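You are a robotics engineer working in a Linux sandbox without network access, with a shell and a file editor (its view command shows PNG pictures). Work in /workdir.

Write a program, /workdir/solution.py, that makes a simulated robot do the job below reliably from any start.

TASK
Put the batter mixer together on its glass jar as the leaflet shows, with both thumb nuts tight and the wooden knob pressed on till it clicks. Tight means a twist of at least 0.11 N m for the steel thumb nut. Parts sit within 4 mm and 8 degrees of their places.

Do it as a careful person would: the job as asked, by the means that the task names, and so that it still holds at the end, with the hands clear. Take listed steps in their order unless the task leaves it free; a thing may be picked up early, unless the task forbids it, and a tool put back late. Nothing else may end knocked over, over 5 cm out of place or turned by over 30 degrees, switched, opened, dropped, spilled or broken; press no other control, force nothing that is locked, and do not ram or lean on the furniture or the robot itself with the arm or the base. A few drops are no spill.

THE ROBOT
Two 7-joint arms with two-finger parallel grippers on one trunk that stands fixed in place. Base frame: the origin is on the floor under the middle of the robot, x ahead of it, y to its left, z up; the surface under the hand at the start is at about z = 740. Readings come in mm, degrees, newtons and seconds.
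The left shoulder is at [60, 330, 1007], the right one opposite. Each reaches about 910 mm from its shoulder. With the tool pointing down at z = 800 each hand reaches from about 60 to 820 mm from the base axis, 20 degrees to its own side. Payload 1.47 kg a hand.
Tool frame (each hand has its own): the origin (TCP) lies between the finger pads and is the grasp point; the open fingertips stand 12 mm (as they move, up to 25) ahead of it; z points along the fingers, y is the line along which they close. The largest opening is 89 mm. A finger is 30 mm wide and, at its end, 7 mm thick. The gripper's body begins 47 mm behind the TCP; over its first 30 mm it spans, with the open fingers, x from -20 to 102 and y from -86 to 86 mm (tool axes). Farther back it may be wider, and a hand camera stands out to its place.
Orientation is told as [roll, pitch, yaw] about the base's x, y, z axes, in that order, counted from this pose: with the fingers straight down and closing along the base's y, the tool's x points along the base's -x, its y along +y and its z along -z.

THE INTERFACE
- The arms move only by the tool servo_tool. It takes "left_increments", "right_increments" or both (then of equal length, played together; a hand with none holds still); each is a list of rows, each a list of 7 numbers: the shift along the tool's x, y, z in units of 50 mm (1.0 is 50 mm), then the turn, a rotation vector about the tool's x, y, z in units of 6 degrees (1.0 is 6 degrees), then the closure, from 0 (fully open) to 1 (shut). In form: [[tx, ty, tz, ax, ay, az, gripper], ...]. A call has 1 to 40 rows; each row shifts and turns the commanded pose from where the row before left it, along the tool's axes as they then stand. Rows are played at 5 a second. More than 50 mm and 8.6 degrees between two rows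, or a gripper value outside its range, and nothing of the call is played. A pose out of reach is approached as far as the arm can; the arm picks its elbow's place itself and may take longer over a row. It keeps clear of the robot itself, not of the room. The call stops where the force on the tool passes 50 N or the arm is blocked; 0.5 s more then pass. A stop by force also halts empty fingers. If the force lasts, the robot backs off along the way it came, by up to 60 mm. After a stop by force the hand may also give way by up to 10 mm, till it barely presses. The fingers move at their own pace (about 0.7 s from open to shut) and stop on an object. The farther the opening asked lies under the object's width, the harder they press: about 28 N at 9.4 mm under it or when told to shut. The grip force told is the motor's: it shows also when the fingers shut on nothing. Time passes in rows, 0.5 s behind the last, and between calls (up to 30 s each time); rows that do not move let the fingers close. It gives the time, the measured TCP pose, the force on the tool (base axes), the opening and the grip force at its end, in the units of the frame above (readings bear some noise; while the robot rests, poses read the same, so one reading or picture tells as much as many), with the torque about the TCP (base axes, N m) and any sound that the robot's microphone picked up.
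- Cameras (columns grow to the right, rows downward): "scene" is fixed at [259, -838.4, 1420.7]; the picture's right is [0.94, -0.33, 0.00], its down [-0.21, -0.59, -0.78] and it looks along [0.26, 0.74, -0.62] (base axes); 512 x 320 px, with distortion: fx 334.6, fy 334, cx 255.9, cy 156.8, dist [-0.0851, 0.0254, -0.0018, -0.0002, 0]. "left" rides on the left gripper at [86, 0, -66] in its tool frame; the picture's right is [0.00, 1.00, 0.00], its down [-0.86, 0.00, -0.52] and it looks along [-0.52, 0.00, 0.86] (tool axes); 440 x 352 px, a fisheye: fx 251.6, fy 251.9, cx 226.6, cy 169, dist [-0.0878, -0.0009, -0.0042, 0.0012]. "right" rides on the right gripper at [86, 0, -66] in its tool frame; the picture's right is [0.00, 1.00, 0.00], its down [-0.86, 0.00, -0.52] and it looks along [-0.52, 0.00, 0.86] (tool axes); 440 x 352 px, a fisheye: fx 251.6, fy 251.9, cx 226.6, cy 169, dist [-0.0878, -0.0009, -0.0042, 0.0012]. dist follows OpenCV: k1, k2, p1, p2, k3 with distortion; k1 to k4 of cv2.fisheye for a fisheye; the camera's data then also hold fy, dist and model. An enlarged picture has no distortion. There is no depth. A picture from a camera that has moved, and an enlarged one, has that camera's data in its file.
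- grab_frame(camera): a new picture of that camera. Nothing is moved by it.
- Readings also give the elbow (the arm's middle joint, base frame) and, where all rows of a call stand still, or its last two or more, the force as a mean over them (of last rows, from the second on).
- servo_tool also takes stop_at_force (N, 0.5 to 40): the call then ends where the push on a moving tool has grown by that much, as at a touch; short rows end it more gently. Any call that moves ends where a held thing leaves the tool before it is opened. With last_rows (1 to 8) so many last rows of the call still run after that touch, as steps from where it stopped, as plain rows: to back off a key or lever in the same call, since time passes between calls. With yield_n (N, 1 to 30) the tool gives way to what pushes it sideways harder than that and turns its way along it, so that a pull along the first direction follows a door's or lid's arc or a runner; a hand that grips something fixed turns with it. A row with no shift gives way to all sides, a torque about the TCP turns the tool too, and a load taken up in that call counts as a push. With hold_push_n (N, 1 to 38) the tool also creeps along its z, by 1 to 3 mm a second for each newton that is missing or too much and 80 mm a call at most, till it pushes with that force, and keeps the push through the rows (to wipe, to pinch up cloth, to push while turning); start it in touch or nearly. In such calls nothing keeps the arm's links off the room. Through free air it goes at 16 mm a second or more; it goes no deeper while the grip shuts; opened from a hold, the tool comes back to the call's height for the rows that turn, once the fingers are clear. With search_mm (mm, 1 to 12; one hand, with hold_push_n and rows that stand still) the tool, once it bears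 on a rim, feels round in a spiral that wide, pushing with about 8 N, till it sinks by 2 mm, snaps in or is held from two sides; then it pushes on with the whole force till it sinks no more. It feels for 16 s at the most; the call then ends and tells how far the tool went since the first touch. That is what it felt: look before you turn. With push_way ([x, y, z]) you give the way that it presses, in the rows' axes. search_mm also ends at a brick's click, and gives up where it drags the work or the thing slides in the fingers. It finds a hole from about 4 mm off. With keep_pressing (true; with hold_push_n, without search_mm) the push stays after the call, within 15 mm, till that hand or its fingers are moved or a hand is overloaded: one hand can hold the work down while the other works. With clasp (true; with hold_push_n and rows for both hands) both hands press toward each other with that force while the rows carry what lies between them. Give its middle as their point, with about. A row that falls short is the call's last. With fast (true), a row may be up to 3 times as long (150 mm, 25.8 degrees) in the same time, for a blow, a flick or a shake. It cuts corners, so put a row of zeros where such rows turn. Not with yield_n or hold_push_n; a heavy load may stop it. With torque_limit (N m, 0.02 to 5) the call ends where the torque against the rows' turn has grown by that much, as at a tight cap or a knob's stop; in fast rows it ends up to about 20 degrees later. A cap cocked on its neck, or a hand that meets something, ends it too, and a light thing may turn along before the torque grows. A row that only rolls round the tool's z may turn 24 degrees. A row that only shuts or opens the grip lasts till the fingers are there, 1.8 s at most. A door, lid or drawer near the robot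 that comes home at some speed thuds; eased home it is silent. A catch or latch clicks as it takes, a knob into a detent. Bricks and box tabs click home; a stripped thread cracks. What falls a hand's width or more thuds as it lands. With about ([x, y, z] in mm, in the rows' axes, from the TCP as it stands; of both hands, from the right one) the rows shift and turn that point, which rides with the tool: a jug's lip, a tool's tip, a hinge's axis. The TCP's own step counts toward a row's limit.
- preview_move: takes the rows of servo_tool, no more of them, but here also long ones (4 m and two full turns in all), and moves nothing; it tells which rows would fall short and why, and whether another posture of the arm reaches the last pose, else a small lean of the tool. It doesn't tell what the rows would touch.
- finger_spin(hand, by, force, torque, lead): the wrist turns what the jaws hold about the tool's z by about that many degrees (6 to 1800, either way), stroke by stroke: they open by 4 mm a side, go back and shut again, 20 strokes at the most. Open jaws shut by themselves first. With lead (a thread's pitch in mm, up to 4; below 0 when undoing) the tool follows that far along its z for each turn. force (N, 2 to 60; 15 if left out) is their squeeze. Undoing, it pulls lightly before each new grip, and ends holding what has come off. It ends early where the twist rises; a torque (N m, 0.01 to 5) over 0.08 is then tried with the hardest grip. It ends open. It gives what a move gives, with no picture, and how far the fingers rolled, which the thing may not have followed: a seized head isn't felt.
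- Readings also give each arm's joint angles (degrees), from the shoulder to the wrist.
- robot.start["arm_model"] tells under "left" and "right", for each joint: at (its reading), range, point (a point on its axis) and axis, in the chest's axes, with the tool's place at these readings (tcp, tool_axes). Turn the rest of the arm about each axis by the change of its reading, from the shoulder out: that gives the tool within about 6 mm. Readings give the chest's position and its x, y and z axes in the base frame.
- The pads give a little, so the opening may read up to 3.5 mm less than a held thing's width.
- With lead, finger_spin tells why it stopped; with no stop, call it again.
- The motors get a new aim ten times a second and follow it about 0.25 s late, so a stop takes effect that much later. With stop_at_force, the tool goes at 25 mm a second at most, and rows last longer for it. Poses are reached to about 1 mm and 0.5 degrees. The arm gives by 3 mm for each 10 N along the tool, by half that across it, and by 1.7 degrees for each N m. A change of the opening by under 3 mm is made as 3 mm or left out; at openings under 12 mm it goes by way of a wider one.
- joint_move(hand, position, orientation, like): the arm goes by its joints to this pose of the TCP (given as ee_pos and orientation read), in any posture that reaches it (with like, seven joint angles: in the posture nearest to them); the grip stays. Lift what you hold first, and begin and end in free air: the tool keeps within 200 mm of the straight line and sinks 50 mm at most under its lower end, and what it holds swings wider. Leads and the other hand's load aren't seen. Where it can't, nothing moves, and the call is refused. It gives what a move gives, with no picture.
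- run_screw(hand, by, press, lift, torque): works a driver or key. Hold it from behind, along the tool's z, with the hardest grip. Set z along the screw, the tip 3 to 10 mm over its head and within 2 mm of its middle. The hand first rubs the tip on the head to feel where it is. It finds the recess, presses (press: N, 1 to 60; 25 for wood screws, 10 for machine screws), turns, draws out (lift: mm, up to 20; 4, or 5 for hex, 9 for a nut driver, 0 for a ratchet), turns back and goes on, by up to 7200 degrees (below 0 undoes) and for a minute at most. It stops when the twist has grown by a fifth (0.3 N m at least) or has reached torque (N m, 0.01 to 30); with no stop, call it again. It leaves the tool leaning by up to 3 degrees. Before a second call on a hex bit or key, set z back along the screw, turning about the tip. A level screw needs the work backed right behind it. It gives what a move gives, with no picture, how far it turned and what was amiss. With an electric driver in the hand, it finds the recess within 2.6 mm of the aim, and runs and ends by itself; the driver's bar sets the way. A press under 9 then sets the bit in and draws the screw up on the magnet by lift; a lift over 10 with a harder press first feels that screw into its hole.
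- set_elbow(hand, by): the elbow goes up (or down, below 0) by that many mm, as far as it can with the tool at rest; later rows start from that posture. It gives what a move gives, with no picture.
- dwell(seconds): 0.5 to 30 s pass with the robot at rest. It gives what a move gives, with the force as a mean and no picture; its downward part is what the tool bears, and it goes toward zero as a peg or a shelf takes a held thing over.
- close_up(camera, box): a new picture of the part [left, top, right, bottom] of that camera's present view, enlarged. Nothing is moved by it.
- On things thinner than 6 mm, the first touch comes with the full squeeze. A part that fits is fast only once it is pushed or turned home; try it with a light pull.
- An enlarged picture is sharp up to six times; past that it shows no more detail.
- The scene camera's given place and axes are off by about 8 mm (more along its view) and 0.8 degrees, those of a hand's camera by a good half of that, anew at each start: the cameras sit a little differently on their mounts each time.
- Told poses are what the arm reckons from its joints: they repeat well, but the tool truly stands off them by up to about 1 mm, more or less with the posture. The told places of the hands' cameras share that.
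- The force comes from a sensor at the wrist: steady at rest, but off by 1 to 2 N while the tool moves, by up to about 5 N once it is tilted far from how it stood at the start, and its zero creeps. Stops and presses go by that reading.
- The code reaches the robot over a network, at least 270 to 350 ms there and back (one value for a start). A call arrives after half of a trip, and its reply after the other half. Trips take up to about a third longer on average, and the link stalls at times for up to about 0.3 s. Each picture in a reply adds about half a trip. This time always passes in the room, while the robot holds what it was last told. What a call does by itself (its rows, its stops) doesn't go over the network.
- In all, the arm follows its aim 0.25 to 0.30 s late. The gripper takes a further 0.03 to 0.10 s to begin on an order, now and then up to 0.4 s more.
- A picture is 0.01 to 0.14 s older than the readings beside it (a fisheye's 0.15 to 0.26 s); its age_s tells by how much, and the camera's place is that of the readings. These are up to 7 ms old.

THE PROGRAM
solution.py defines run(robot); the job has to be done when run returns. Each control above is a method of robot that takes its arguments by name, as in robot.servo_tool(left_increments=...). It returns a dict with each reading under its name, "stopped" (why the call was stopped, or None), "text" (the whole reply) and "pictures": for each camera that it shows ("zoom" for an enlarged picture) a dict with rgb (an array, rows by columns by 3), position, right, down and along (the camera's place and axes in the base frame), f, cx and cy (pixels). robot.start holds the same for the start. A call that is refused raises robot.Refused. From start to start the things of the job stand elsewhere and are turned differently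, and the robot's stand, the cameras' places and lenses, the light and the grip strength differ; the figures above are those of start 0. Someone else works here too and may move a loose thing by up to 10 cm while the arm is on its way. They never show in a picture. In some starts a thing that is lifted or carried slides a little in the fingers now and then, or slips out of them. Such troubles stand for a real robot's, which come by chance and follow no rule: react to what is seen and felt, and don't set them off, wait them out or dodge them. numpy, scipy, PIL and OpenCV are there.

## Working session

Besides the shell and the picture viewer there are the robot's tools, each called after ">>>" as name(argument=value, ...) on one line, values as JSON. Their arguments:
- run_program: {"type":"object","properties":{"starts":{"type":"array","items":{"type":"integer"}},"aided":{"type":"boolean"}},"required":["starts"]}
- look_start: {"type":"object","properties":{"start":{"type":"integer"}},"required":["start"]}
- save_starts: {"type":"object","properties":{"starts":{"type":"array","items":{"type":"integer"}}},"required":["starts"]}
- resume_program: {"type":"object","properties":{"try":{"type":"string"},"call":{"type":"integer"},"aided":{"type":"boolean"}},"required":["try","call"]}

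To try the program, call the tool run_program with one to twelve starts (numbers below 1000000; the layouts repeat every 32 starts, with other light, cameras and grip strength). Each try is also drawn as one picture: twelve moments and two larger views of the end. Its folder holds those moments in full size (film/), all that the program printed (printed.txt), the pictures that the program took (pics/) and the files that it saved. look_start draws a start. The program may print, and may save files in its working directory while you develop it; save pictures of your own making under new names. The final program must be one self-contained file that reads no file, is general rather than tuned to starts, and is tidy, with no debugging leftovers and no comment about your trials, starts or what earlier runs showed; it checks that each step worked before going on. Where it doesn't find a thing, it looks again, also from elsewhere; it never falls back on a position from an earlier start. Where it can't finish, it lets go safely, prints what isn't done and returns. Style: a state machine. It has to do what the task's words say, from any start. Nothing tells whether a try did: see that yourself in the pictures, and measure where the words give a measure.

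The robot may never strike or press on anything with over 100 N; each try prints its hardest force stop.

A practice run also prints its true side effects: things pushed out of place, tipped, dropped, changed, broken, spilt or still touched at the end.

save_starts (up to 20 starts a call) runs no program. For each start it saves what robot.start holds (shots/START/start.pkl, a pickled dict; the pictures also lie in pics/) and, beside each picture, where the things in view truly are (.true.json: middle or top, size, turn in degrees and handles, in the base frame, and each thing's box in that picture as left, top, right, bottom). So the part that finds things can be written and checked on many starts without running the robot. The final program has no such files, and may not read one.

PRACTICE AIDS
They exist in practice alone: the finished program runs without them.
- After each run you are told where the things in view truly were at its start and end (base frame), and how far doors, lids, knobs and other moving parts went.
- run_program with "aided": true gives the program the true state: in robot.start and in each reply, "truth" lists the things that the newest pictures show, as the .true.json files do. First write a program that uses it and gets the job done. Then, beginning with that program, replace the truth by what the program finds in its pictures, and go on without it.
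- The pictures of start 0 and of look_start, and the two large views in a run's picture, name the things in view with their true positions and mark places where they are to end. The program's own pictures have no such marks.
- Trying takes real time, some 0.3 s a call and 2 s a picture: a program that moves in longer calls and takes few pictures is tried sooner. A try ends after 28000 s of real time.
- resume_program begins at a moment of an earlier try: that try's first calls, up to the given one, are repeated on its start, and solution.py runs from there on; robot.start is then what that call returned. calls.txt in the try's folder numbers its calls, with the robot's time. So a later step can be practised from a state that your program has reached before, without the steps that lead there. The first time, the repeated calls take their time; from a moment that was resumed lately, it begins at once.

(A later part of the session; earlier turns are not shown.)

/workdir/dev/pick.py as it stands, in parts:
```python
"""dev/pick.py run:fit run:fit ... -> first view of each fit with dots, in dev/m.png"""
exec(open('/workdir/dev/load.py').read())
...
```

```bash
cd /workdir && cat src/42_hand.py src/43_world.py src/40_kin.py; cat dev/debug.py
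```

```text
# ---------------------------------------------------------------- the hand's own shape

FULL_GAP, PAD_HALF = 88.8, 15


def tip_length(gap):
    """How far the fingertips stand ahead of the TCP."""
    return float(np.interp(gap, [0, 8, 22, 36, 53, 71, 89], [24.2, 25, 25, 24.4, 22.4, 18.3, 12.3]))


class Hand:
    """One half of the hand as boxes in the tool frame, with the jaws at some gap."""

    def __init__(self, gap):
        h, t = gap / 2, tip_length(gap - 12)
        boxes = np.array([
            (-15, 15, h, h + 7, t - 7, t), (-15, 15, h, h + 14, t - 40, t - 7), (-15, 15, h, h + 22, t - 55, t - 38),
            (-16, 16, -1, min(h + 52, 88), -80, t - 52), (-24, 24, -1, 55, -77, -45), (-41, 41, -1, 55, -160, -74),
            (-59, -28, -1, 21, -120, -64), (66, 116, -1, 21, -104, -51), (30, 85, -1, 15, -125, -76),
            (-50, 50, -1, 50, -270, -160)], float)
        self.low, self.high = boxes[:, ::2], boxes[:, 1::2]
        grid = np.array(list(itertools.product(np.linspace(0, 1, 5), (0, 1), (0, 0.5, 1))))
        half = (self.low[:, None] + grid * (self.high - self.low)[:, None]).reshape(-1, 3)
        self.points = np.vstack([half, half * [1, -1, 1]])

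    def distance(self, points):
        """Distance from the hand of each of some points in the tool frame."""
        folded = np.column_stack([points[:, 0], np.abs(points[:, 1]), points[:, 2]])[:, None]
        outside = np.maximum(np.maximum(self.low - folded, folded - self.high), 0)
        return np.sqrt((outside ** 2).sum(2).min(1))


@functools.cache
def whole_hand(gap):
    return Hand(gap)


def hand(gap):
    return whole_hand(round(gap))


def fingertips(gap):
    """Points on the end faces of the fingers."""
    return [[x, side * (gap / 2 + y), tip_length(gap)] for x in range(-PAD_HALF, PAD_HALF + 1, 5)
            for side in (-1, 1) for y in (0, 7)]


@functools.cache
def finger_shape():
    return Shape(50).solid([square(1, z) * [2 * PAD_HALF + 2, 18, 1] + [0, 9, 0] for z in (-70, 0.7)])


def finger_screens(tool, gap):
    return [(finger_shape(), tool @ pose(R=turn(Z, side)) @ pose([0, gap / 2 + 0.6, tip_length(gap)]))
            for side in (0, 180)]


# ---------------------------------------------------------------- what stands where

TABLE_HEIGHT, SURVEY_DOUBT = 740.0, 6.0
TRUNK = balls([-150, 0, 700], [-150, 0, 1500], 120, 10)


class Trouble(Exception):
    """A step did not work out as planned."""


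class Lost(Trouble):
    """Something is not where it was thought to be."""


class Blocked(Trouble):
    """A hand finds no way to a pose."""


class Thing:
    """A part at a pose, which may be off by `doubt` mm."""

    def __init__(self, kind, T, doubt=0.0):
        self.kind, self.T, self.doubt = kind, T, doubt

    @property
    def core(self):
        return apply(self.T, self.kind.core)

    @property
    def cloud(self):
        return apply(self.T, self.kind.cloud)


class World:
    def __init__(self):
        self.table, self.board, self.sheet = TABLE_HEIGHT, None, np.zeros((0, 3))
        self.loose, self.built, self.arms, self.bumps = [], {}, [], []

    def inside_board(self, points):
        """How far inside the board's outline some points lie."""
        local = (points[..., :2] - self.board[:2, 3]) @ self.board[:2, :2]
        return (BOARD_HALF - np.abs(local)).min(-1)

    def support(self, points, margin=0.0):
        """Height of the board or the table under some points."""
        if self.board is None:
            return self.table + BOARD_THICK
        return self.table + BOARD_THICK * (self.inside_board(points) > -margin)

    def headroom(self, points):
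        """Height of some points over the board or the table."""
        return points[..., 2] - self.support(points, 3.0)

    def resting(self, kind, xy, R):
        """Pose of a part that rests with its core over xy."""
        T = pose([*xy, 0] - R @ kind.core, R)
        return shifted(T, Z * (self.support(np.array(xy)) - apply(T, kind.cloud)[:, 2].min()))

    def set_leaflet(self, T):
        if T is not None:
            ups, alongs = np.linspace(0, LEAFLET_HEIGHT, 34), np.linspace(-0.5, 0.5, 48) * LEAFLET_WIDTH
            self.sheet = apply(T, [[up, along, 0] for up in ups for along in alongs])

    def things(self):
        return self.loose + list(self.built.values())

    def top(self):
        """Height of the tallest thing, the leaflet aside."""
        return max([thing.cloud[:, 2].max() for thing in self.things()], default=self.table + 200)

    def free_spots(self, radius, count):
        """Places on the board with room for a part, well within reach of both arms."""
        grid = np.array(list(itertools.product(*[np.arange(-half, half, 10.0) for half in BOARD_HALF], [0])))
        spots = apply(self.board, grid)[:, :2]
        taken = np.vstack([self.sheet] + [thing.cloud for thing in self.things()])
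        room = np.minimum(cKDTree(taken[:, :2]).query(spots)[0], self.inside_board(spots) + 20) - radius
        reach = np.array([np.linalg.norm(spots - arm.chain.shoulder[:2], axis=1) for arm in self.arms])
        cost = np.maximum(65 - room, 0) / 10 + np.maximum(reach.max(0) - 560, 0) / 25 + 99 * (room < 18)
        found = []
        for _ in range(count):
            found.append((cost.min(), spots[cost.argmin()]))
            cost[np.linalg.norm(spots - found[-1][1], axis=1) < 70] = 999
        return found


class Obstacles:
    """What one arm has to keep clear of just now; with no arm named, what stays when the other one is away."""

    def __init__(self, world, arm, without=None):
        self.world = world
        groups = [(world.sheet, 7.0)] + [(points, 1.0) for points in world.bumps]
        groups += [(thing.cloud, thing.doubt) for thing in world.things() if thing is not without]
        self.robot = np.vstack([TRUNK] + [other.chain.column for other in world.arms])
        for other in world.arms:
            if arm is not None and other is not arm:
                groups += [(apply(other.tool, hand(other.gap).points), 5.0), (other.load(other.tool), 1.0)]
                self.robot = np.vstack([self.robot, *other.chain.links(other.joints)])
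        self.points = np.vstack([points for points, _ in groups])
        self.doubt = np.concatenate([np.full(len(points), doubt) for points, doubt in groups])
        self.tree = cKDTree(self.points)

    def from_hand(self, T, gap):
        """Least distance between the hand and the things; up to 30 mm."""
        local = apply(inv(T), self.points)
        near = (np.abs(local - [29, 0, -122]) < [120, 120, 180]).all(1)
        return float((hand(gap).distance(local[near]) - self.doubt[near]).min(initial=30))

    def under_hand(self, T, gap):
        return float(self.world.headroom(apply(T, hand(gap).points)).min())

    def from_points(self, points):
        """Least distance between some points and the things; up to 100 mm."""
        distance, index = self.tree.query(points, distance_upper_bound=100)
        near = np.isfinite(distance)
        return float((distance[near] - self.doubt[index[near]]).min(initial=100))


# ---------------------------------------------------------------- kinematics

def balls(start, end, radius, count):
    """A rod as so many rows of (x, y, z, radius)."""
    return np.column_stack([np.linspace(start, end, count), np.full(count, radius)])


def clearance(points, rods):
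    """Least distance from some rods' balls to some points, or to other balls."""
    return float(((cdist(points[:, :3], rods[:, :3]) - rods[:, 3]).min(1) - points[:, 3:].sum(1)).min(initial=np.inf))


class Chain:
    """Forward and inverse kinematics of one arm, from the robot's own description."""

    def __init__(self, model, chest):
        self.at = np.array(model["at"])
        self.low, self.high = np.array(model["range"]).T
        self.points = apply(chest, model["point"])
        self.axes = unit(np.array(model["axis"]) @ chest[:3, :3].T)
        self.tool = chest @ pose(model["tcp"], frame(model["tool_axes"][2], model["tool_axes"][0]))
        self.shoulder = self.points[1]
        self.span = norm(self.points[3] - self.shoulder) + norm(self.points[4] - self.points[3])
        self.wrist = apply(inv(self.tool), self.points[5])
        self.column = balls(self.shoulder - 270 * Z, self.shoulder, 110, 5)

    def forward(self, q):
        """Tool pose, and the joints' points and axes."""
        R, p = np.eye(3), np.zeros(3)
        points, axes = np.empty((7, 3)), np.empty((7, 3))
        for i, change in enumerate(np.radians(q - self.at)):
            points[i], axes[i] = R @ self.points[i] + p, R @ self.axes[i]
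            R = R @ cv2.Rodrigues(self.axes[i] * change)[0]
            p = points[i] - R @ self.points[i]
        return pose(p, R) @ self.tool, points, axes

    def links(self, q):
        """The upper arm, and the forearm with the wrist, as balls with the room that the robot keeps round them."""
        elbow, wrist, _, flange = self.forward(q)[1][3:]
        return balls(self.shoulder, elbow, 110, 5), np.vstack([balls(elbow, wrist, 70, 8), balls(wrist, flange, 55, 3)])

    def strain(self, q):
        """How awkward a posture is, and the slope of that."""
        easy = np.array([20, 10, 0, 95, 0, 75, 0])
        weight = np.array([0.3, 0.3, 0.8, 0.3, 0.3, 0.3, 0.1]) / 90 ** 2
        over = np.maximum(q - self.high + 35, 0) - np.maximum(self.low + 35 - q, 0)
        cost = weight @ (q - easy) ** 2 + over @ over / 25 ** 2
        return cost, 2 * weight * (q - easy) + 2 * over / 25 ** 2

    def slack(self, T):
        """How much farther the arm could stretch at a pose of the tool."""
        x, y, z = apply(inv(T), self.shoulder)
        return self.span - np.hypot(np.hypot(x, y) - norm(self.wrist[:2]), z - self.wrist[2])

    def descend(self, T, q, relax=True):
        """Posture for T found from q, or None. With relax the elbow is eased on the way."""
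        q = np.array(q, float)
        for step in range(60):
            now, points, axes = self.forward(q)
            error = np.r_[(T[:3, 3] - now[:3, 3]) / 300,
                          cv2.Rodrigues(T[:3, :3] @ now[:3, :3].T)[0].ravel()]
            J = np.vstack([np.cross(axes, now[:3, 3] - points).T / 300, axes.T])
            back = J.T @ np.linalg.inv(J @ J.T + (1e-4 + 0.02 * min(error @ error, 1)) * np.eye(6))
            dq = np.degrees(back @ error)
            if relax and step < 40:
                dq -= np.clip((np.eye(7) - back @ J) @ self.strain(q)[1] * 1500, -6, 6)
            if norm(error) < 1e-3 and np.abs(dq).max() < 0.3:
                return q
            q = np.clip(q + dq * min(1, 25 / np.abs(dq).max()), self.low + 4, self.high - 4)
        return None

    def postures(self, T):
        """Postures that reach T with the elbow up."""
        wrist = T[:3, 3] - 200 * T[:3, 2] - self.shoulder
        swing = bearing(wrist) * self.axes[0, 2]
        found = []
        for roll, bend in ((0, 75), (70, 75), (-70, 75), (0, -40)):
            q = np.array([swing, 15, 0, 95, roll, bend, 0], float)
            now = self.forward(q)
            spin = bearing(now[0][:3, :3].T @ T[:3, 0]) * np.sign(now[2][6] @ now[0][:3, 2])
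            for q[6] in {np.clip(spin, -160, 160), np.clip(spin - 360 * np.sign(spin), -160, 160)}:
                if abs(wrap(q[6] - spin)) < 60:
                    end = self.descend(T, q)
                    if end is not None and all(np.abs(end - f).max() > 15 for f in found):
                        found.append(end)
        return [q for q in found if self.forward(q)[1][3, 2] > self.shoulder[2] + 20]




# ======== dev layer
import pickle, os, time, sys, traceback, json
np.set_printoptions(precision=2, suppress=True, linewidth=200)
N = dict(calls=0, fit=0, t0=time.time())
JOB = [None]
LOG = open('log.txt', 'w')
def log(*a): print(*a, file=LOG, flush=True)
_call = Link.call
def call(self, control, **kw):
    try: s = _call(self, control, **kw)
    except Trouble as t: log('   refused', t); raise
    N['calls'] += 1
    r = self.reply
    snd = r.get('sound') or r.get('sounds')
    extra = {k: v for k, v in kw.items() if 'increments' not in k and k not in ('position', 'orientation', 'like', 'box', 'camera')}
    if s or control not in ('servo_tool', 'close_up') or extra or 'heard' in r['text']:
        h = kw.get('hand') or ('left' if 'left_increments' in kw else 'right')
        log(f"   #{N['calls']} {control} {h} {extra} pos {np.array(r[h+'_ee_pos'])} F {np.array(r[h+'_force'])} M {np.array(r[h+'_wrist_torque'])} gap {r[h+'_finger_gap']} stop={s}",
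            [l for l in r['text'].split('\n') if 'heard' in l or 'olled' in l])
    N['last'] = r['text']
    if CFG.get('text') and control in CFG['text']: log(r['text'])
    for k in [k for k in r if 'times;' in k or 'stopped in' in k]: del r[k]
    return s
Link.call = call
_go = Arm.go
def go(self, T, gap=None):
    t = time.time()
    try: _go(self, T, gap)
    except Blocked as b:
        log(f"   #{N['calls']} blocked {self.name} {b} from {self.tool[:3, 3]} to {T[:3, 3]} {T[:3, 2]} {T[:3, 0]}"); dump(JOB[0], 'blocked', (self.name, T)); raise
Arm.go = go
_ln = Arm.line
def line(self, *a, **k):
    s = _ln(self, *a, **k); T = a[-1]; e = self.tool[:3, 3] - self.aim[:3, 3]
    if norm(e) > 1.8 or turn_between(self.tool, self.aim) > .7: log(f"   #{N['calls']} off {self.name} {e} {turn_between(self.tool, self.aim):.1f} at {T[:3, 3]}", [l[:200] for l in N['last'].split('\n') if 'reach' in l or 'would' in l], self.joints if norm(e) > 8 else '')
    return s
Arm.line = line
def overlay(tag, views, kind, T, a):
    N['fit'] += 1
    ims = []
    for v in views[:3]:
        im = v.rgb.copy()
        for u in v.visible(kind.shape, T)[1]: im[int(round(u[1])), int(round(u[0]))] = (255, 0, 0) if 'red' not in kind.name else (0, 255, 255)
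        ims.append(cv2.resize(im, (440, 440)))
    os.makedirs('fit', exist_ok=True)
    cv2.imwrite(f"fit/{N['fit']:03d}.jpg", np.hstack(ims)[:, :, ::-1], [1, 92])
def wrap_fit(f):
    def g(views, kind, x, *a, **k):
        t = time.time(); score, T = f(views, kind, x, *a, **k)
        who = sys._getframe(1).f_code.co_name
        if sys._getframe(2).f_code.co_name in ('examine', 'track_held') or who == 'track_held': return score, T
        overlay(who, views, kind, T, score)
        d = ''
        if isinstance(x, Prior):
            A = x.about[:3, :3]; d = f" d {(apply(T, kind.core) - apply(x.T, kind.core)) @ A} r {rotvec(T[:3, :3] @ x.T[:3, :3].T) @ A}"
        log(f"  fit{N['fit']} {who} {views[0].name[0]} {kind.name} a={score:.2f} core {apply(T, kind.core)} tilt {angle(T[:3, 2], Z):.1f} yaw {bearing(T[:3, 0]):.1f}{d}")
        if CFG.get('keep', 1): pickle.dump((f.__name__, who, [(v.name, dict(rgb=cv2.imencode('.png', v.rgb)[1], **v.lens), v.told, v.camera, [(NAMES.get(id(s), 'finger'), at) for s, at in v.screens]) for v in views], kind.name, x if not isinstance(x, Prior) else (x.T, x.spread, x.about), a, k, score, T), open(f"fit/{N['fit']:03d}.pkl", 'wb'))
        return score, T
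    return g
_track = track
NAMES = {id(k.shape): n for n, k in kit().items()}
recognise, track, seek = wrap_fit(recognise), wrap_fit(track), wrap_fit(seek)
_rl = recognise_level
def recognise_level(view, kind, c):
    global track
    keep, track = track, _track
    try: return wrap_fit(lambda V, k, c: _rl(V[0], k, c))([view], kind, c)
    finally: track = keep
_th = track_held
def track_held(view, kind, E, pads):
    score, T = _th(view, kind, E, pads); overlay('', [view], kind, T, score); A = pads[:3, :3]
    log(f"  fit{N['fit']} held {view.name[0]} {kind.name} a={score:.2f} core {apply(T, kind.core)} d {(apply(T @ inv(E), pads[:3, 3]) - pads[:3, 3]) @ A} r {rotvec(T[:3, :3] @ E[:3, :3].T) @ A}")
    v = view; pickle.dump(('held', '', [(v.name, dict(rgb=cv2.imencode('.png', v.rgb)[1], **v.lens), v.told, v.camera, [(NAMES.get(id(s), 'finger'), at) for s, at in v.screens])], kind.name, E, (pads,), {}, score, T), open(f"fit/{N['fit']:03d}.pkl", 'wb'))
    return score, T
_cal = calibrate
def calibrate(kind, S):
    D, z, T, s = _cal(kind, S); log('  calibrated', len(S), D[:3, 3], rotvec(D[:3, :3]), np.degrees(z), T[:3, 3], 'stray %.2f' % s, 'a=%.2f' % agreement([x[0] for x in S], kind.shape, T)); return D, z, T, s
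_pp = plan_pick
def plan_pick(world, arms, thing, *a):
    t = time.time(); p = _pp(world, arms, thing, *a)
    if p: T = thing.T @ p[2].T; log(f"  plan {p[1].name} cost {p[0]:.1f} gcost {p[2].cost:.1f} tilt {angle(T[:3, 2], -Z):.0f} side {bearing(T[:3, 0]):.0f} pitch {angle(p[2].T[:3, 2], -Z):.0f} g {p[2].T[:3, 3]} room {Obstacles(world, None, thing).from_hand(T, p[3]):.1f} open {p[3] - p[2].width:.0f} {time.time() - t:.1f}s")
    else: log(f'  plan none {time.time() - t:.1f}s')
    return p
_ts = Job.take_stock
def take_stock(self):
    pickle.dump({t: (v.name, dict(rgb=cv2.imencode('.png', v.rgb)[1], **v.lens), v.told, v.camera, []) for t, v in self.views.items()}, open(f'survey{self.surveys}.pkl', 'wb'))
    _ts(self)
    log('  stock', '; '.join(f'{t.kind.name} {t.core[0]:.0f},{t.core[1]:.0f}' for t in self.world.things()), 'board', self.world.board[:3, 3], 'leaf', len(self.world.sheet) and self.world.sheet[24])
Job.take_stock = take_stock
class P(pickle.Pickler):
    def persistent_id(self, o):
        if isinstance(o, Kind): return ('kind', o.name)
        if isinstance(o, Step): return ('step', o.label)
        if isinstance(o, Link): return ('link', 0)
        if isinstance(o, Job): return ('job', 0)
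        if isinstance(o, type) and globals().get(o.__name__) is o: return ('cls', o.__name__)
class U(pickle.Unpickler):
    def persistent_load(self, i):
        return {'kind': lambda: kit()[i[1]], 'step': lambda: [s for s in STEPS if s.label == i[1]][0], 'link': lambda: JOB[0].link, 'job': lambda: JOB[0], 'cls': lambda: globals()[i[1]]}[i[0]]()
def dump(self, name, extra=None):
    os.makedirs('state', exist_ok=True)
    keep = [a.postures for a in self.arms]
    for a in self.arms: a.postures = {}
    self.extra = extra
    with open(f"state/{N['calls']}_{name}.pkl", 'wb') as f: P(f).dump((name, {**self.__dict__, 'views': {}}, {k: v for k, v in self.link.reply.items() if k != 'pictures'}, N['fit']))
    for a, k in zip(self.arms, keep): a.postures = k
_adv = Job.advance
def advance(self, state):
    name = state.__name__; label = self.todo[0].label if self.todo else 'end'
    log(f"== #{N['calls']} t={self.link.reply['time_s']:.0f} real={time.time() - N['t0']:.0f} {label}: {name}")
    dump(self, name)
    if CFG.get('stop') in (f'{label}:{name}', label): return None
    if CFG.get('hook') and CFG['hook'][0] == f'{label}:{name}':
        exec(open(CFG['hook'][1]).read(), globals()); return hook(self)
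    return _adv(self, state)
Job.advance = advance
_rec = Job.recover
def recover(self, t):
    N['troubles'] = N.get('troubles', 0) + 1
    log('!! ', [f.name for f in traceback.extract_tb(t.__traceback__)][1:], t)
    if N['troubles'] > CFG.get('troubles', 99): return None
    return _rec(self, t)
Job.recover = recover
def run(robot):
    if CFG.get('resume'):
        job = JOB[0] = Job.__new__(Job); job.link = Link(robot)
        name, d, reply, N['fit'] = U(open(CFG['resume'], 'rb')).load()
        job.fastened = None; job.doubts = 0; job.views = {}; job.__dict__.update(d); job.world.__dict__.setdefault('bumps', []); job.link.reply = {**reply, **robot.start}
        N['calls'] = int(os.path.basename(CFG['resume']).split('_')[0])
        if CFG.get('patch'): exec(CFG['patch'])
        state = getattr(job, CFG.get('state') or name)
        while state is not None: state = job.advance(state)
    else:
        JOB[0] = Job(robot); JOB[0].run()
```

```bash
cd /workdir && python3 - <<'E'
import cv2,glob,numpy as np
fs=sorted(glob.glob('runs/035_start14/film/*.png'))
ims=[]
for f in fs:
    im=cv2.imread(f); h,w=im.shape[:2]
    s=w/320
    c=im[int(70*s):int(150*s),int(105*s):int(195*s)]
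    c=cv2.resize(c,(360,320),interpolation=cv2.INTER_CUBIC); cv2.putText(c,f.split('/')[-1],(4,16),0,.5,(0,255,255),1); ims.append(c)
print(im.shape)
cv2.imwrite('dev/m.png',np.vstack([np.hstack(ims[i:i+4]) for i in (0,4,8)]))
E
ls runs/035_start14/pics | wc -l; ls runs/035_start14/pics | head -5; grep -n -c heard runs/035_start14/log.txt; sed -n 100,200p runs/035_start14/log.txt | grep -E "^==|stock|!!" | cut -c1-330
```

```text
(400, 640, 3)
728
000_left.json
000_left.png
000_right.json
000_right.png
000_scene.json
1
== #217 t=574 real=910 plate: choose
== #217 t=574 real=910 plate: find
== #225 t=596 real=930 plate: plan
== #225 t=596 real=936 plate: pick
== #235 t=619 real=959 plate: fit
== #253 t=656 real=1024 plate: check
== #258 t=664 real=1032 brass gear 1: choose
== #258 t=664 real=1032 brass gear 1: find
== #265 t=682 real=1051 brass gear 1: plan
== #265 t=682 real=1057 brass gear 1: pick
== #275 t=704 real=1078 brass gear 1: fit
== #289 t=732 real=1118 brass gear 1: check
== #296 t=740 real=1128 brass gear 2: choose
== #296 t=740 real=1128 brass gear 2: find
== #302 t=749 real=1140 brass gear 2: plan
!!  ['plan'] no grasp reaches the brass gear
== #302 t=749 real=1140 brass gear 2: choose
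== #302 t=749 real=1140 brass gear 2: find
== #306 t=758 real=1152 brass gear 2: plan
== #306 t=758 real=1153 brass gear 2: pick
== #316 t=778 real=1172 brass gear 2: fit
== #330 t=807 real=1215 brass gear 2: check
== #337 t=814 real=1225 red gear: choose
== #337 t=814 real=1225 red gear: find
== #341 t=823 real=1237 red gear: plan
== #341 t=823 real=1249 red gear: pick
== #353 t=861 real=1283 red gear: fit
== #367 t=894 real=1336 red gear: check
== #374 t=902 real=1346 bridge: choose
== #374 t=902 real=1346 bridge: find
== #379 t=919 real=1363 bridge: plan
== #379 t=919 real=1365 bridge: pick
== #391 t=950 real=1394 bridge: fit
== #404 t=982 real=1445 bridge: check
```

View /workdir/dev/m.png

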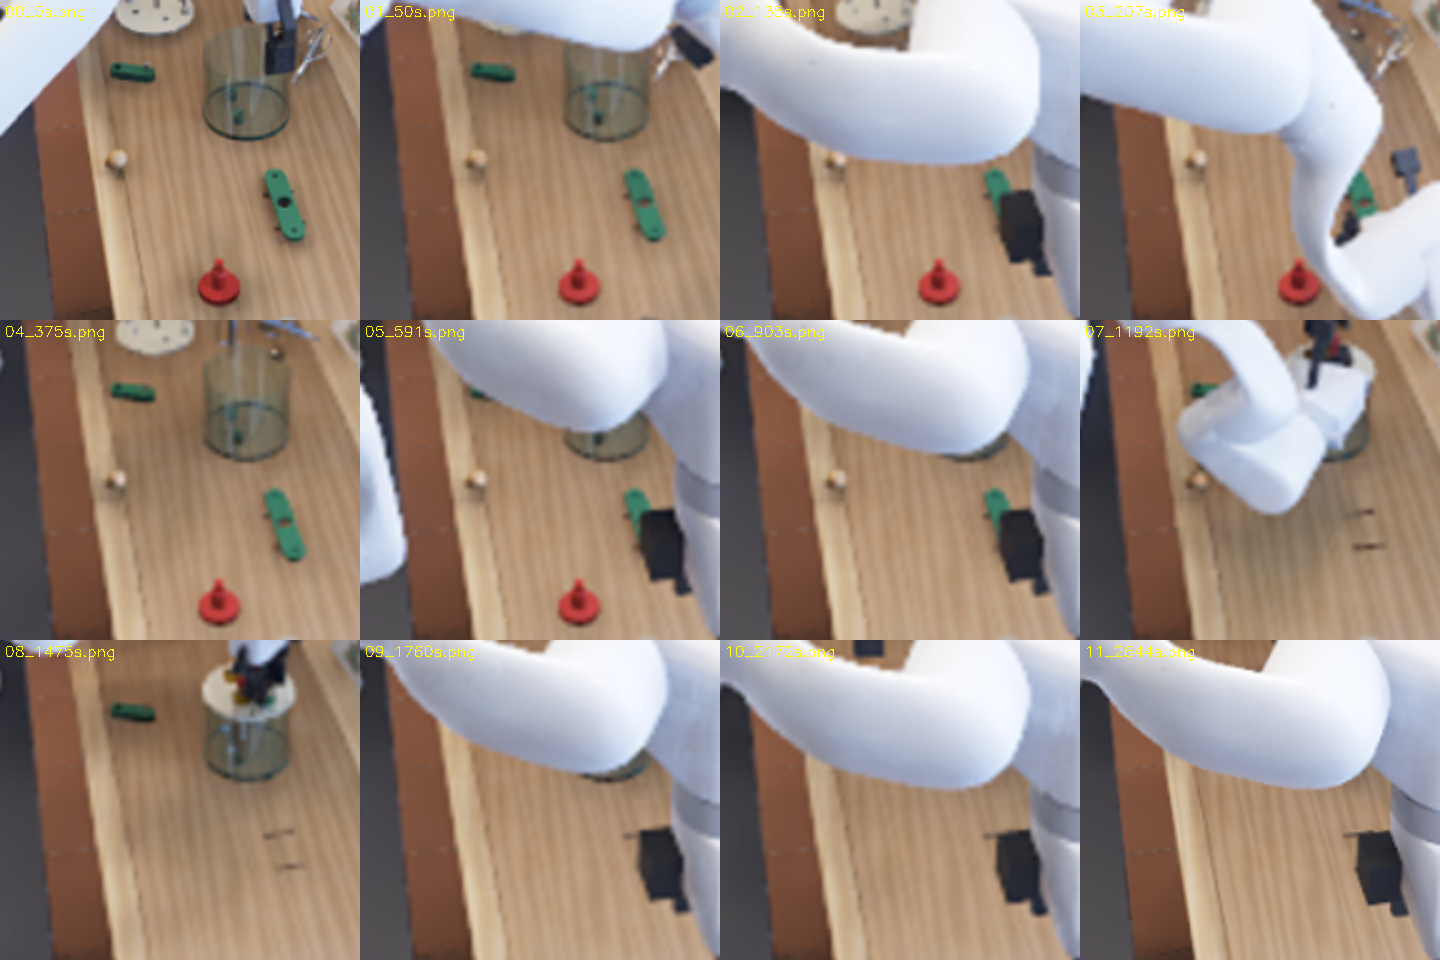

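```bash
cd /workdir && sed -n 200,290p runs/035_start14/log.txt | cut -c1-300; grep -n "heard" runs/035_start14/log.txt | cut -c200-500
```

```text
  fit84 inspect l plate a=0.77 core [465.56  70.1  867.79] tilt 0.0 yaw -90.0 d [-0.16 -0.08 -0.23] r [-0.    0.03  0.04]
  fit85 locate l bridge a=0.77 core [474.35  69.88 884.57] tilt 0.5 yaw 89.9 d [-0.24  0.22 -0.8 ] r [0.45 0.19 0.02]
== #411 t=989 real=1456 thumb nut 1: choose
== #411 t=989 real=1456 thumb nut 1: find
   #412 off left [ 2.49 -0.4   1.36] 0.4 at [ 400.    561.04 1100.  ] [] 
   #417 joint_move right {'hand': 'right'} pos [ 338.5 -266.   998.6] F [-1.4  1.4 -0.3] M [-0.18 -0.14  0.05] gap 88.7 stop=None []
  fit86 identify r thumb nut a=0.75 core [ 367.61 -317.52  760.46] tilt 0.5 yaw -3.2
  fit87 identify r thumb nut a=0.73 core [ 426.39 -320.51  760.49] tilt 0.4 yaw -136.2
== #420 t=1010 real=1479 thumb nut 1: plan
  plan right cost 4.2 gcost 1.3 tilt 1 side 72 pitch 0 g [ 0.    0.   26.82] room 10.8 open 11 7.7s
== #420 t=1010 real=1486 thumb nut 1: pick
   #423 joint_move right {'hand': 'right'} pos [ 367.4 -317.5 1002.2] F [-0.9  0.6  0.1] M [-0.09 -0.14  0.  ] gap 37.2 stop=None []
  fit88 take r thumb nut a=0.77 core [ 367.52 -317.75  760.59] tilt 0.4 yaw -3.2 d [-0.09 -0.23  0.13] r [ 0.16 -0.13 -0.07]
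   #429 servo_tool right {'stop_at_force': 6} pos [ 367.5 -317.6  779.5] F [-0.9  0.2  0.4] M [-0.04 -0.13  0.01] gap 37.2 stop=None []
  fit89 held r thumb nut a=0.66 core [ 367.02 -316.98  805.02] d [-0.01 -0.17  0.44] r [-0.02  0.33 -0.16]
== #432 t=1047 real=1519 thumb nut 1: fit
   #433 off right [-2.8   1.69 -0.28] 0.1 at [ 463.86   58.76 1058.43] [] 
  fit90 inspect r bridged plate a=0.74 core [465.36  70.32 867.24] tilt 0.3 yaw -90.3 d [-0.22 -0.2  -0.55] r [ 0.28  0.07 -0.31]
  fit91 held r thumb nut a=0.67 core [474.22 119.84 921.04] d [ 0.08 -0.07 -0.07] r [-0.   -0.2   0.07]
   #444 servo_tool right {'stop_at_force': 5} pos [474.7 120.  922.4] F [-0.3  0.2  0.5] M [-0.02 -0.11  0.  ] gap 26.0 stop=stopped in row 14 (right hand): the force on the tool changed by as much as was asked; the commanded pose now lies on the row's line, as far along as the tool got []
== #446 t=1078 real=1567 thumb nut 1: check
  fit92 inspect r bridged plate a=0.74 core [464.97  69.88 867.41] tilt 0.2 yaw -90.4 d [ 0.44 -0.39  0.17] r [-0.08 -0.07 -0.13]
  fit93 locate r thumb nut a=0.76 core [474.6  119.72 902.27] tilt 0.2 yaw -0.2 d [ 0.39 -0.12  1.78] r [0.13 0.11 0.07]
== #453 t=1085 real=1575 thumb nut 1: tighten
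   #456 joint_move left {'hand': 'left'} pos [ 431.1  -51.2 1029. ] F [0.4 0.5 0.2] M [-0.04  0.02  0.02] gap 0.0 stop=None []
   #458 servo_tool left {'stop_at_force': 10} pos [467.1   8.9 933.4] F [0.7 0.1 0.1] M [-0.04  0.02  0.08] gap 0.0 stop=None []
   #462 servo_tool left {'stop_at_force': 5} pos [467.2   8.7 918.9] F [0.  0.2 0.4] M [-0.07  0.03 -0.02] gap 0.0 stop=None []
   #463 off left [-0.07 -0.08  1.83] 0.6 at [467.45   9.16 916.35] [] 
   #464 off left [-0.07 -0.18  3.43] 0.8 at [467.45   9.16 914.65] [] 
   #465 off left [-0.07 -0.18  4.27] 0.8 at [467.45   9.16 913.71] [] 
   #467 joint_move right {'hand': 'right'} pos [ 475.4  118.7 1002.1] F [-0.9  0.3  0.2] M [-0.05 -0.13  0.  ] gap 36.9 stop=None []
   #473 servo_tool right {'stop_at_force': 5} pos [474.9 120.  922.6] F [-0.6  0.2  0.4] M [-0.03 -0.08  0.  ] gap 36.9 stop=None []
   #477 finger_spin right {'hand': 'right', 'by': 780, 'lead': 1.0, 'torque': 0.2} pos [474.6 119.4 921.5] F [-0.6  0.5  0.3] M [-0.08 -0.09  0.  ] gap 40.9 stop=None ['fingers rolled: 780.0']
  fit94 screw_down r thumb nut a=0.80 core [474.57 119.76 900.77] tilt 0.3 yaw 0.1 d [-0.03  0.05  0.5 ] r [-0.24  0.12  0.23]
   #482 finger_spin right {'hand': 'right', 'by': 780, 'lead': 1.0, 'torque': 0.2} pos [474.  119.9 920.6] F [-0.4  0.6  0.4] M [-0.1  -0.05  0.  ] gap 40.9 stop=None ['fingers rolled: 780.0']
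  fit95 screw_down r thumb nut a=0.76 core [473.85 120.16 898.97] tilt 0.3 yaw 0.4 d [-0.72  0.39  0.2 ] r [ 0.11 -0.49  0.36]
   #485 finger_spin right {'hand': 'right', 'by': 780, 'lead': 1.0, 'torque': 0.2} pos [474.5 119.  917.5] F [-0.2  0.9  0.6] M [-0.15 -0.03  0.01] gap 40.5 stop=the twist at the wrist rose to the torque asked for ['heard: thud, thud, thud', 'fingers rolled: 607.0']
  fit96 screw_down r thumb nut a=0.79 core [473.92 120.08 897.36] tilt 0.3 yaw 14.8 d [ 0.08 -0.08  0.37] r [-0.24  0.09 14.33]
== #488 t=1322 real=2511 thumb nut 1: check
   #488 blocked left no free way for the left arm from [431.53 -50.51 940.66] to [ 400.    561.04 1100.  ] [ 0.  0. -1.] [1. 0. 0.]
   #490 joint_move right {'hand': 'right'} pos [ 400.8 -560.3 1099.2] F [-0.7  0.8  0.4] M [-0.12 -0.09  0.  ] gap 40.5 stop=None []
   #495 joint_move left {'hand': 'left'} pos [ 400.   561.6 1100.1] F [0.3 0.2 0.4] M [-0.04  0.06  0.02] gap 0.0 stop=None []
   #497 off right [-0.52  0.66 -2.91] 0.3 at [ 479.08   70.29 1025.07] [] 
  fit97 inspect r bridged plate a=0.72 core [465.37  69.64 867.6 ] tilt 0.1 yaw -89.4 d [0.24 0.41 0.19] r [-0.09  0.03  0.99]
  fit98 locate r thumb nut a=0.76 core [473.55 119.8  896.9 ] tilt 0.3 yaw 14.6 d [-0.23  0.13 -3.78] r [ 0.22 -0.23 -1.14]
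== #502 t=1350 real=2548 thumb nut 2: choose
== #502 t=1350 real=2548 thumb nut 2: find
   #503 off right [-1.67  0.59 -1.95] 0.5 at [ 413.44 -326.81  837.73] [] 
   #506 joint_move right {'hand': 'right'} pos [ 425.8 -390.6 1000.5] F [-1.3  1.2  0.7] M [-0.19 -0.08 -0.17] gap 88.7 stop=None []
  fit99 identify r thumb nut a=0.74 core [ 426.77 -320.81  760.31] tilt 0.4 yaw -46.3
== #509 t=1369 real=2570 thumb nut 2: plan
  plan right cost 3.9 gcost 1.3 tilt 0 side 59 pitch 0 g [ 0.    0.   26.82] room 30.0 open 11 3.2s
== #509 t=1369 real=2573 thumb nut 2: pick
  fit100 take r thumb nut a=0.73 core [ 426.72 -320.56  760.23] tilt 0.2 yaw -46.3 d [-0.05  0.25 -0.08] r [-0.44 -0.25  0.  ]
   #516 servo_tool right {'stop_at_force': 6} pos [ 425.6 -321.3  779.4] F [-0.6  0.7  0.5] M [-0.13 -0.08  0.01] gap 36.9 stop=None []
  fit101 held r thumb nut a=0.65 core [ 425.93 -320.12  804.8 ] d [ 0.04 -0.21  0.4 ] r [-0.03 -0.02 -0.2 ]
== #519 t=1391 real=2600 thumb nut 2: fit
  fit102 inspect r bridged plate a=0.71 core [466.04  69.65 867.78] tilt 0.2 yaw -89.1 d [0.   0.67 0.18] r [0.14 0.06 0.26]
  fit103 held r thumb nut a=0.67 core [475.09  19.97 920.99] d [-0.01 -0.02 -0.11] r [-0.01 -0.39  0.17]
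   #529 servo_tool right {'stop_at_force': 5} pos [475.6  19.9 922.5] F [-0.4  1.   0.6] M [-0.13 -0.06  0.02] gap 26.0 stop=stopped in row 14 (right hand): the force on the tool changed by as much as was asked; the commanded pose now lies on the row's line, as far along as the tool got []
== #531 t=1420 real=2651 thumb nut 2: check
  fit104 inspect r bridged plate a=0.72 core [465.89  68.99 867.26] tilt 0.2 yaw -88.8 d [ 0.66 -0.16 -0.52] r [-0.14  0.12  0.36]
  fit105 locate r thumb nut a=0.78 core [475.73  19.47 902.56] tilt 0.5 yaw -119.4 d [-0.25 -0.34  2.22] r [ 0.44 -0.1  -0.51]
== #538 t=1427 real=2662 thumb nut 2: tighten
   #541 servo_tool left {'stop_at_force': 10} pos [480.4 129.6 934.6] F [-0.7  0.2 -0.2] M [-0.04  0.    0.13] gap 0.0 stop=None []
   #545 servo_tool left {'stop_at_force': 5} pos [479.7 130.1 920.7] F [-1.1  0.4  2.7] M [-0.07  0.02  0.13] gap 0.0 stop=None []
   #545 off left [0.14 0.13 1.9 ] 0.3 at [479.71 130.19 918.36] [] 
   #546 off left [0.14 0.23 4.4 ] 0.6 at [479.71 130.19 915.76] [] 
   #547 off left [0.23 0.23 5.48] 0.8 at [479.71 130.19 914.58] [] 
   #549 joint_move right {'hand': 'right'} pos [ 475.4   19.9 1001.3] F [-0.5  0.7  0.9] M [-0.12 -0.07  0.  ] gap 37.2 stop=None []
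   #555 servo_tool right {'stop_at_force': 5} pos [476.   18.9 923.9] F [-0.6  0.7  0.5] M [-0.11 -0.1   0.  ] gap 37.2 stop=None []
   #559 finger_spin right {'hand': 'right', 'by': 780, 'lead': 1.0, 'torque': 0.2} pos [475.6  19.  921.7] F [-1.   0.9  0.4] M [-0.15 -0.14  0.  ] gap 39.1 stop=None ['fingers rolled: 780.0']
  fit106 screw_down r thumb nut a=0.77 core [475.61  18.71 900.71] tilt 0.4 yaw -90.1 d [0.72 0.27 0.15] r [-0.77 -0.01 29.32]
   #564 finger_spin right {'hand': 'right', 'by': 780, 'lead': 1.0, 'torque': 0.2} pos [477.3  19.7 920. ] F [-0.6  1.1  0.4] M [-0.18 -0.09  0.  ] gap 39.1 stop=None ['fingers rolled: 780.0']
  fit107 screw_down r thumb nut a=0.73 core [476.66  18.61 898.51] tilt 0.1 yaw -60.2 d [ 0.09  1.06 -0.2 ] r [ 0.39 -0.11 29.94]
   #569 finger_spin right {'hand': 'right', 'by': 780, 'lead': 1.0, 'torque': 0.2} pos [475.2  18.1 918.6] F [-0.6  0.7  0.8] M [-0.11 -0.09  0.  ] gap 39.1 stop=the twist at the wrist rose to the torque asked for ['fingers rolled: 593.0']
  fit108 screw_down r thumb nut a=0.76 core [475.35  18.47 897.34] tilt 0.4 yaw -47.5 d [-0.53 -1.21  0.5 ] r [ 0.18 -0.25 12.62]
== #572 t=1643 real=3495 thumb nut 2: check
  fit109 inspect r bridged plate a=0.73 core [465.7   68.43 867.33] tilt 0.2 yaw -90.1 d [ 0.55 -0.2   0.07] r [ 0.15 -0.22 -1.3 ]
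  fit110 locate r thumb nut a=0.77 core [474.4   18.47 896.42] tilt 0.7 yaw -47.5 d [-0.08 -0.05 -3.99] r [-0.56 -0.4   1.33]
== #580 t=1656 real=3509 crank: choose
== #580 t=1656 real=3509 crank: find
   #586 joint_move left {'hand': 'left'} pos [280.4 124.8 999. ] F [0.4 0.1 0.3] M [-0.03  0.06  0.05] gap 88.7 stop=None []
  fit111 identify l crank a=0.86 core [316.67 187.06 761.5 ] tilt 0.1 yaw -25.4
== #589 t=1680 real=3530 crank: plan
  plan right cost 3.2 gcost 2.5 tilt 0 side -25 pitch 0 g [-8.  0. 27.] room 17.9 open 11 2.0s
== #589 t=1680 real=3532 crank: pick
   #590 off left [ 2.04 -0.29 -2.13] 0.5 at [ 400.    561.04 1100.  ] [] 
  fit112 take r crank a=0.76 core [316.58 186.91 761.36] tilt 0.4 yaw -25.7 d [-0.08 -0.15 -0.15] r [-0.31 -0.1  -0.3 ]
   #597 servo_tool right {'stop_at_force': 6} pos [309.6 191.2 779.7] F [-0.6  0.4  1.2] M [-0.07 -0.09  0.01] gap 33.2 stop=None []
  fit113 held r crank a=0.68 core [317.06 187.24 806.01] d [-0.15 -0.15  0.4 ] r [ 0.04 -0.17  0.21]
e torque asked for ['heard: thud, thud, thud', 'fingers rolled: 607.0']
```

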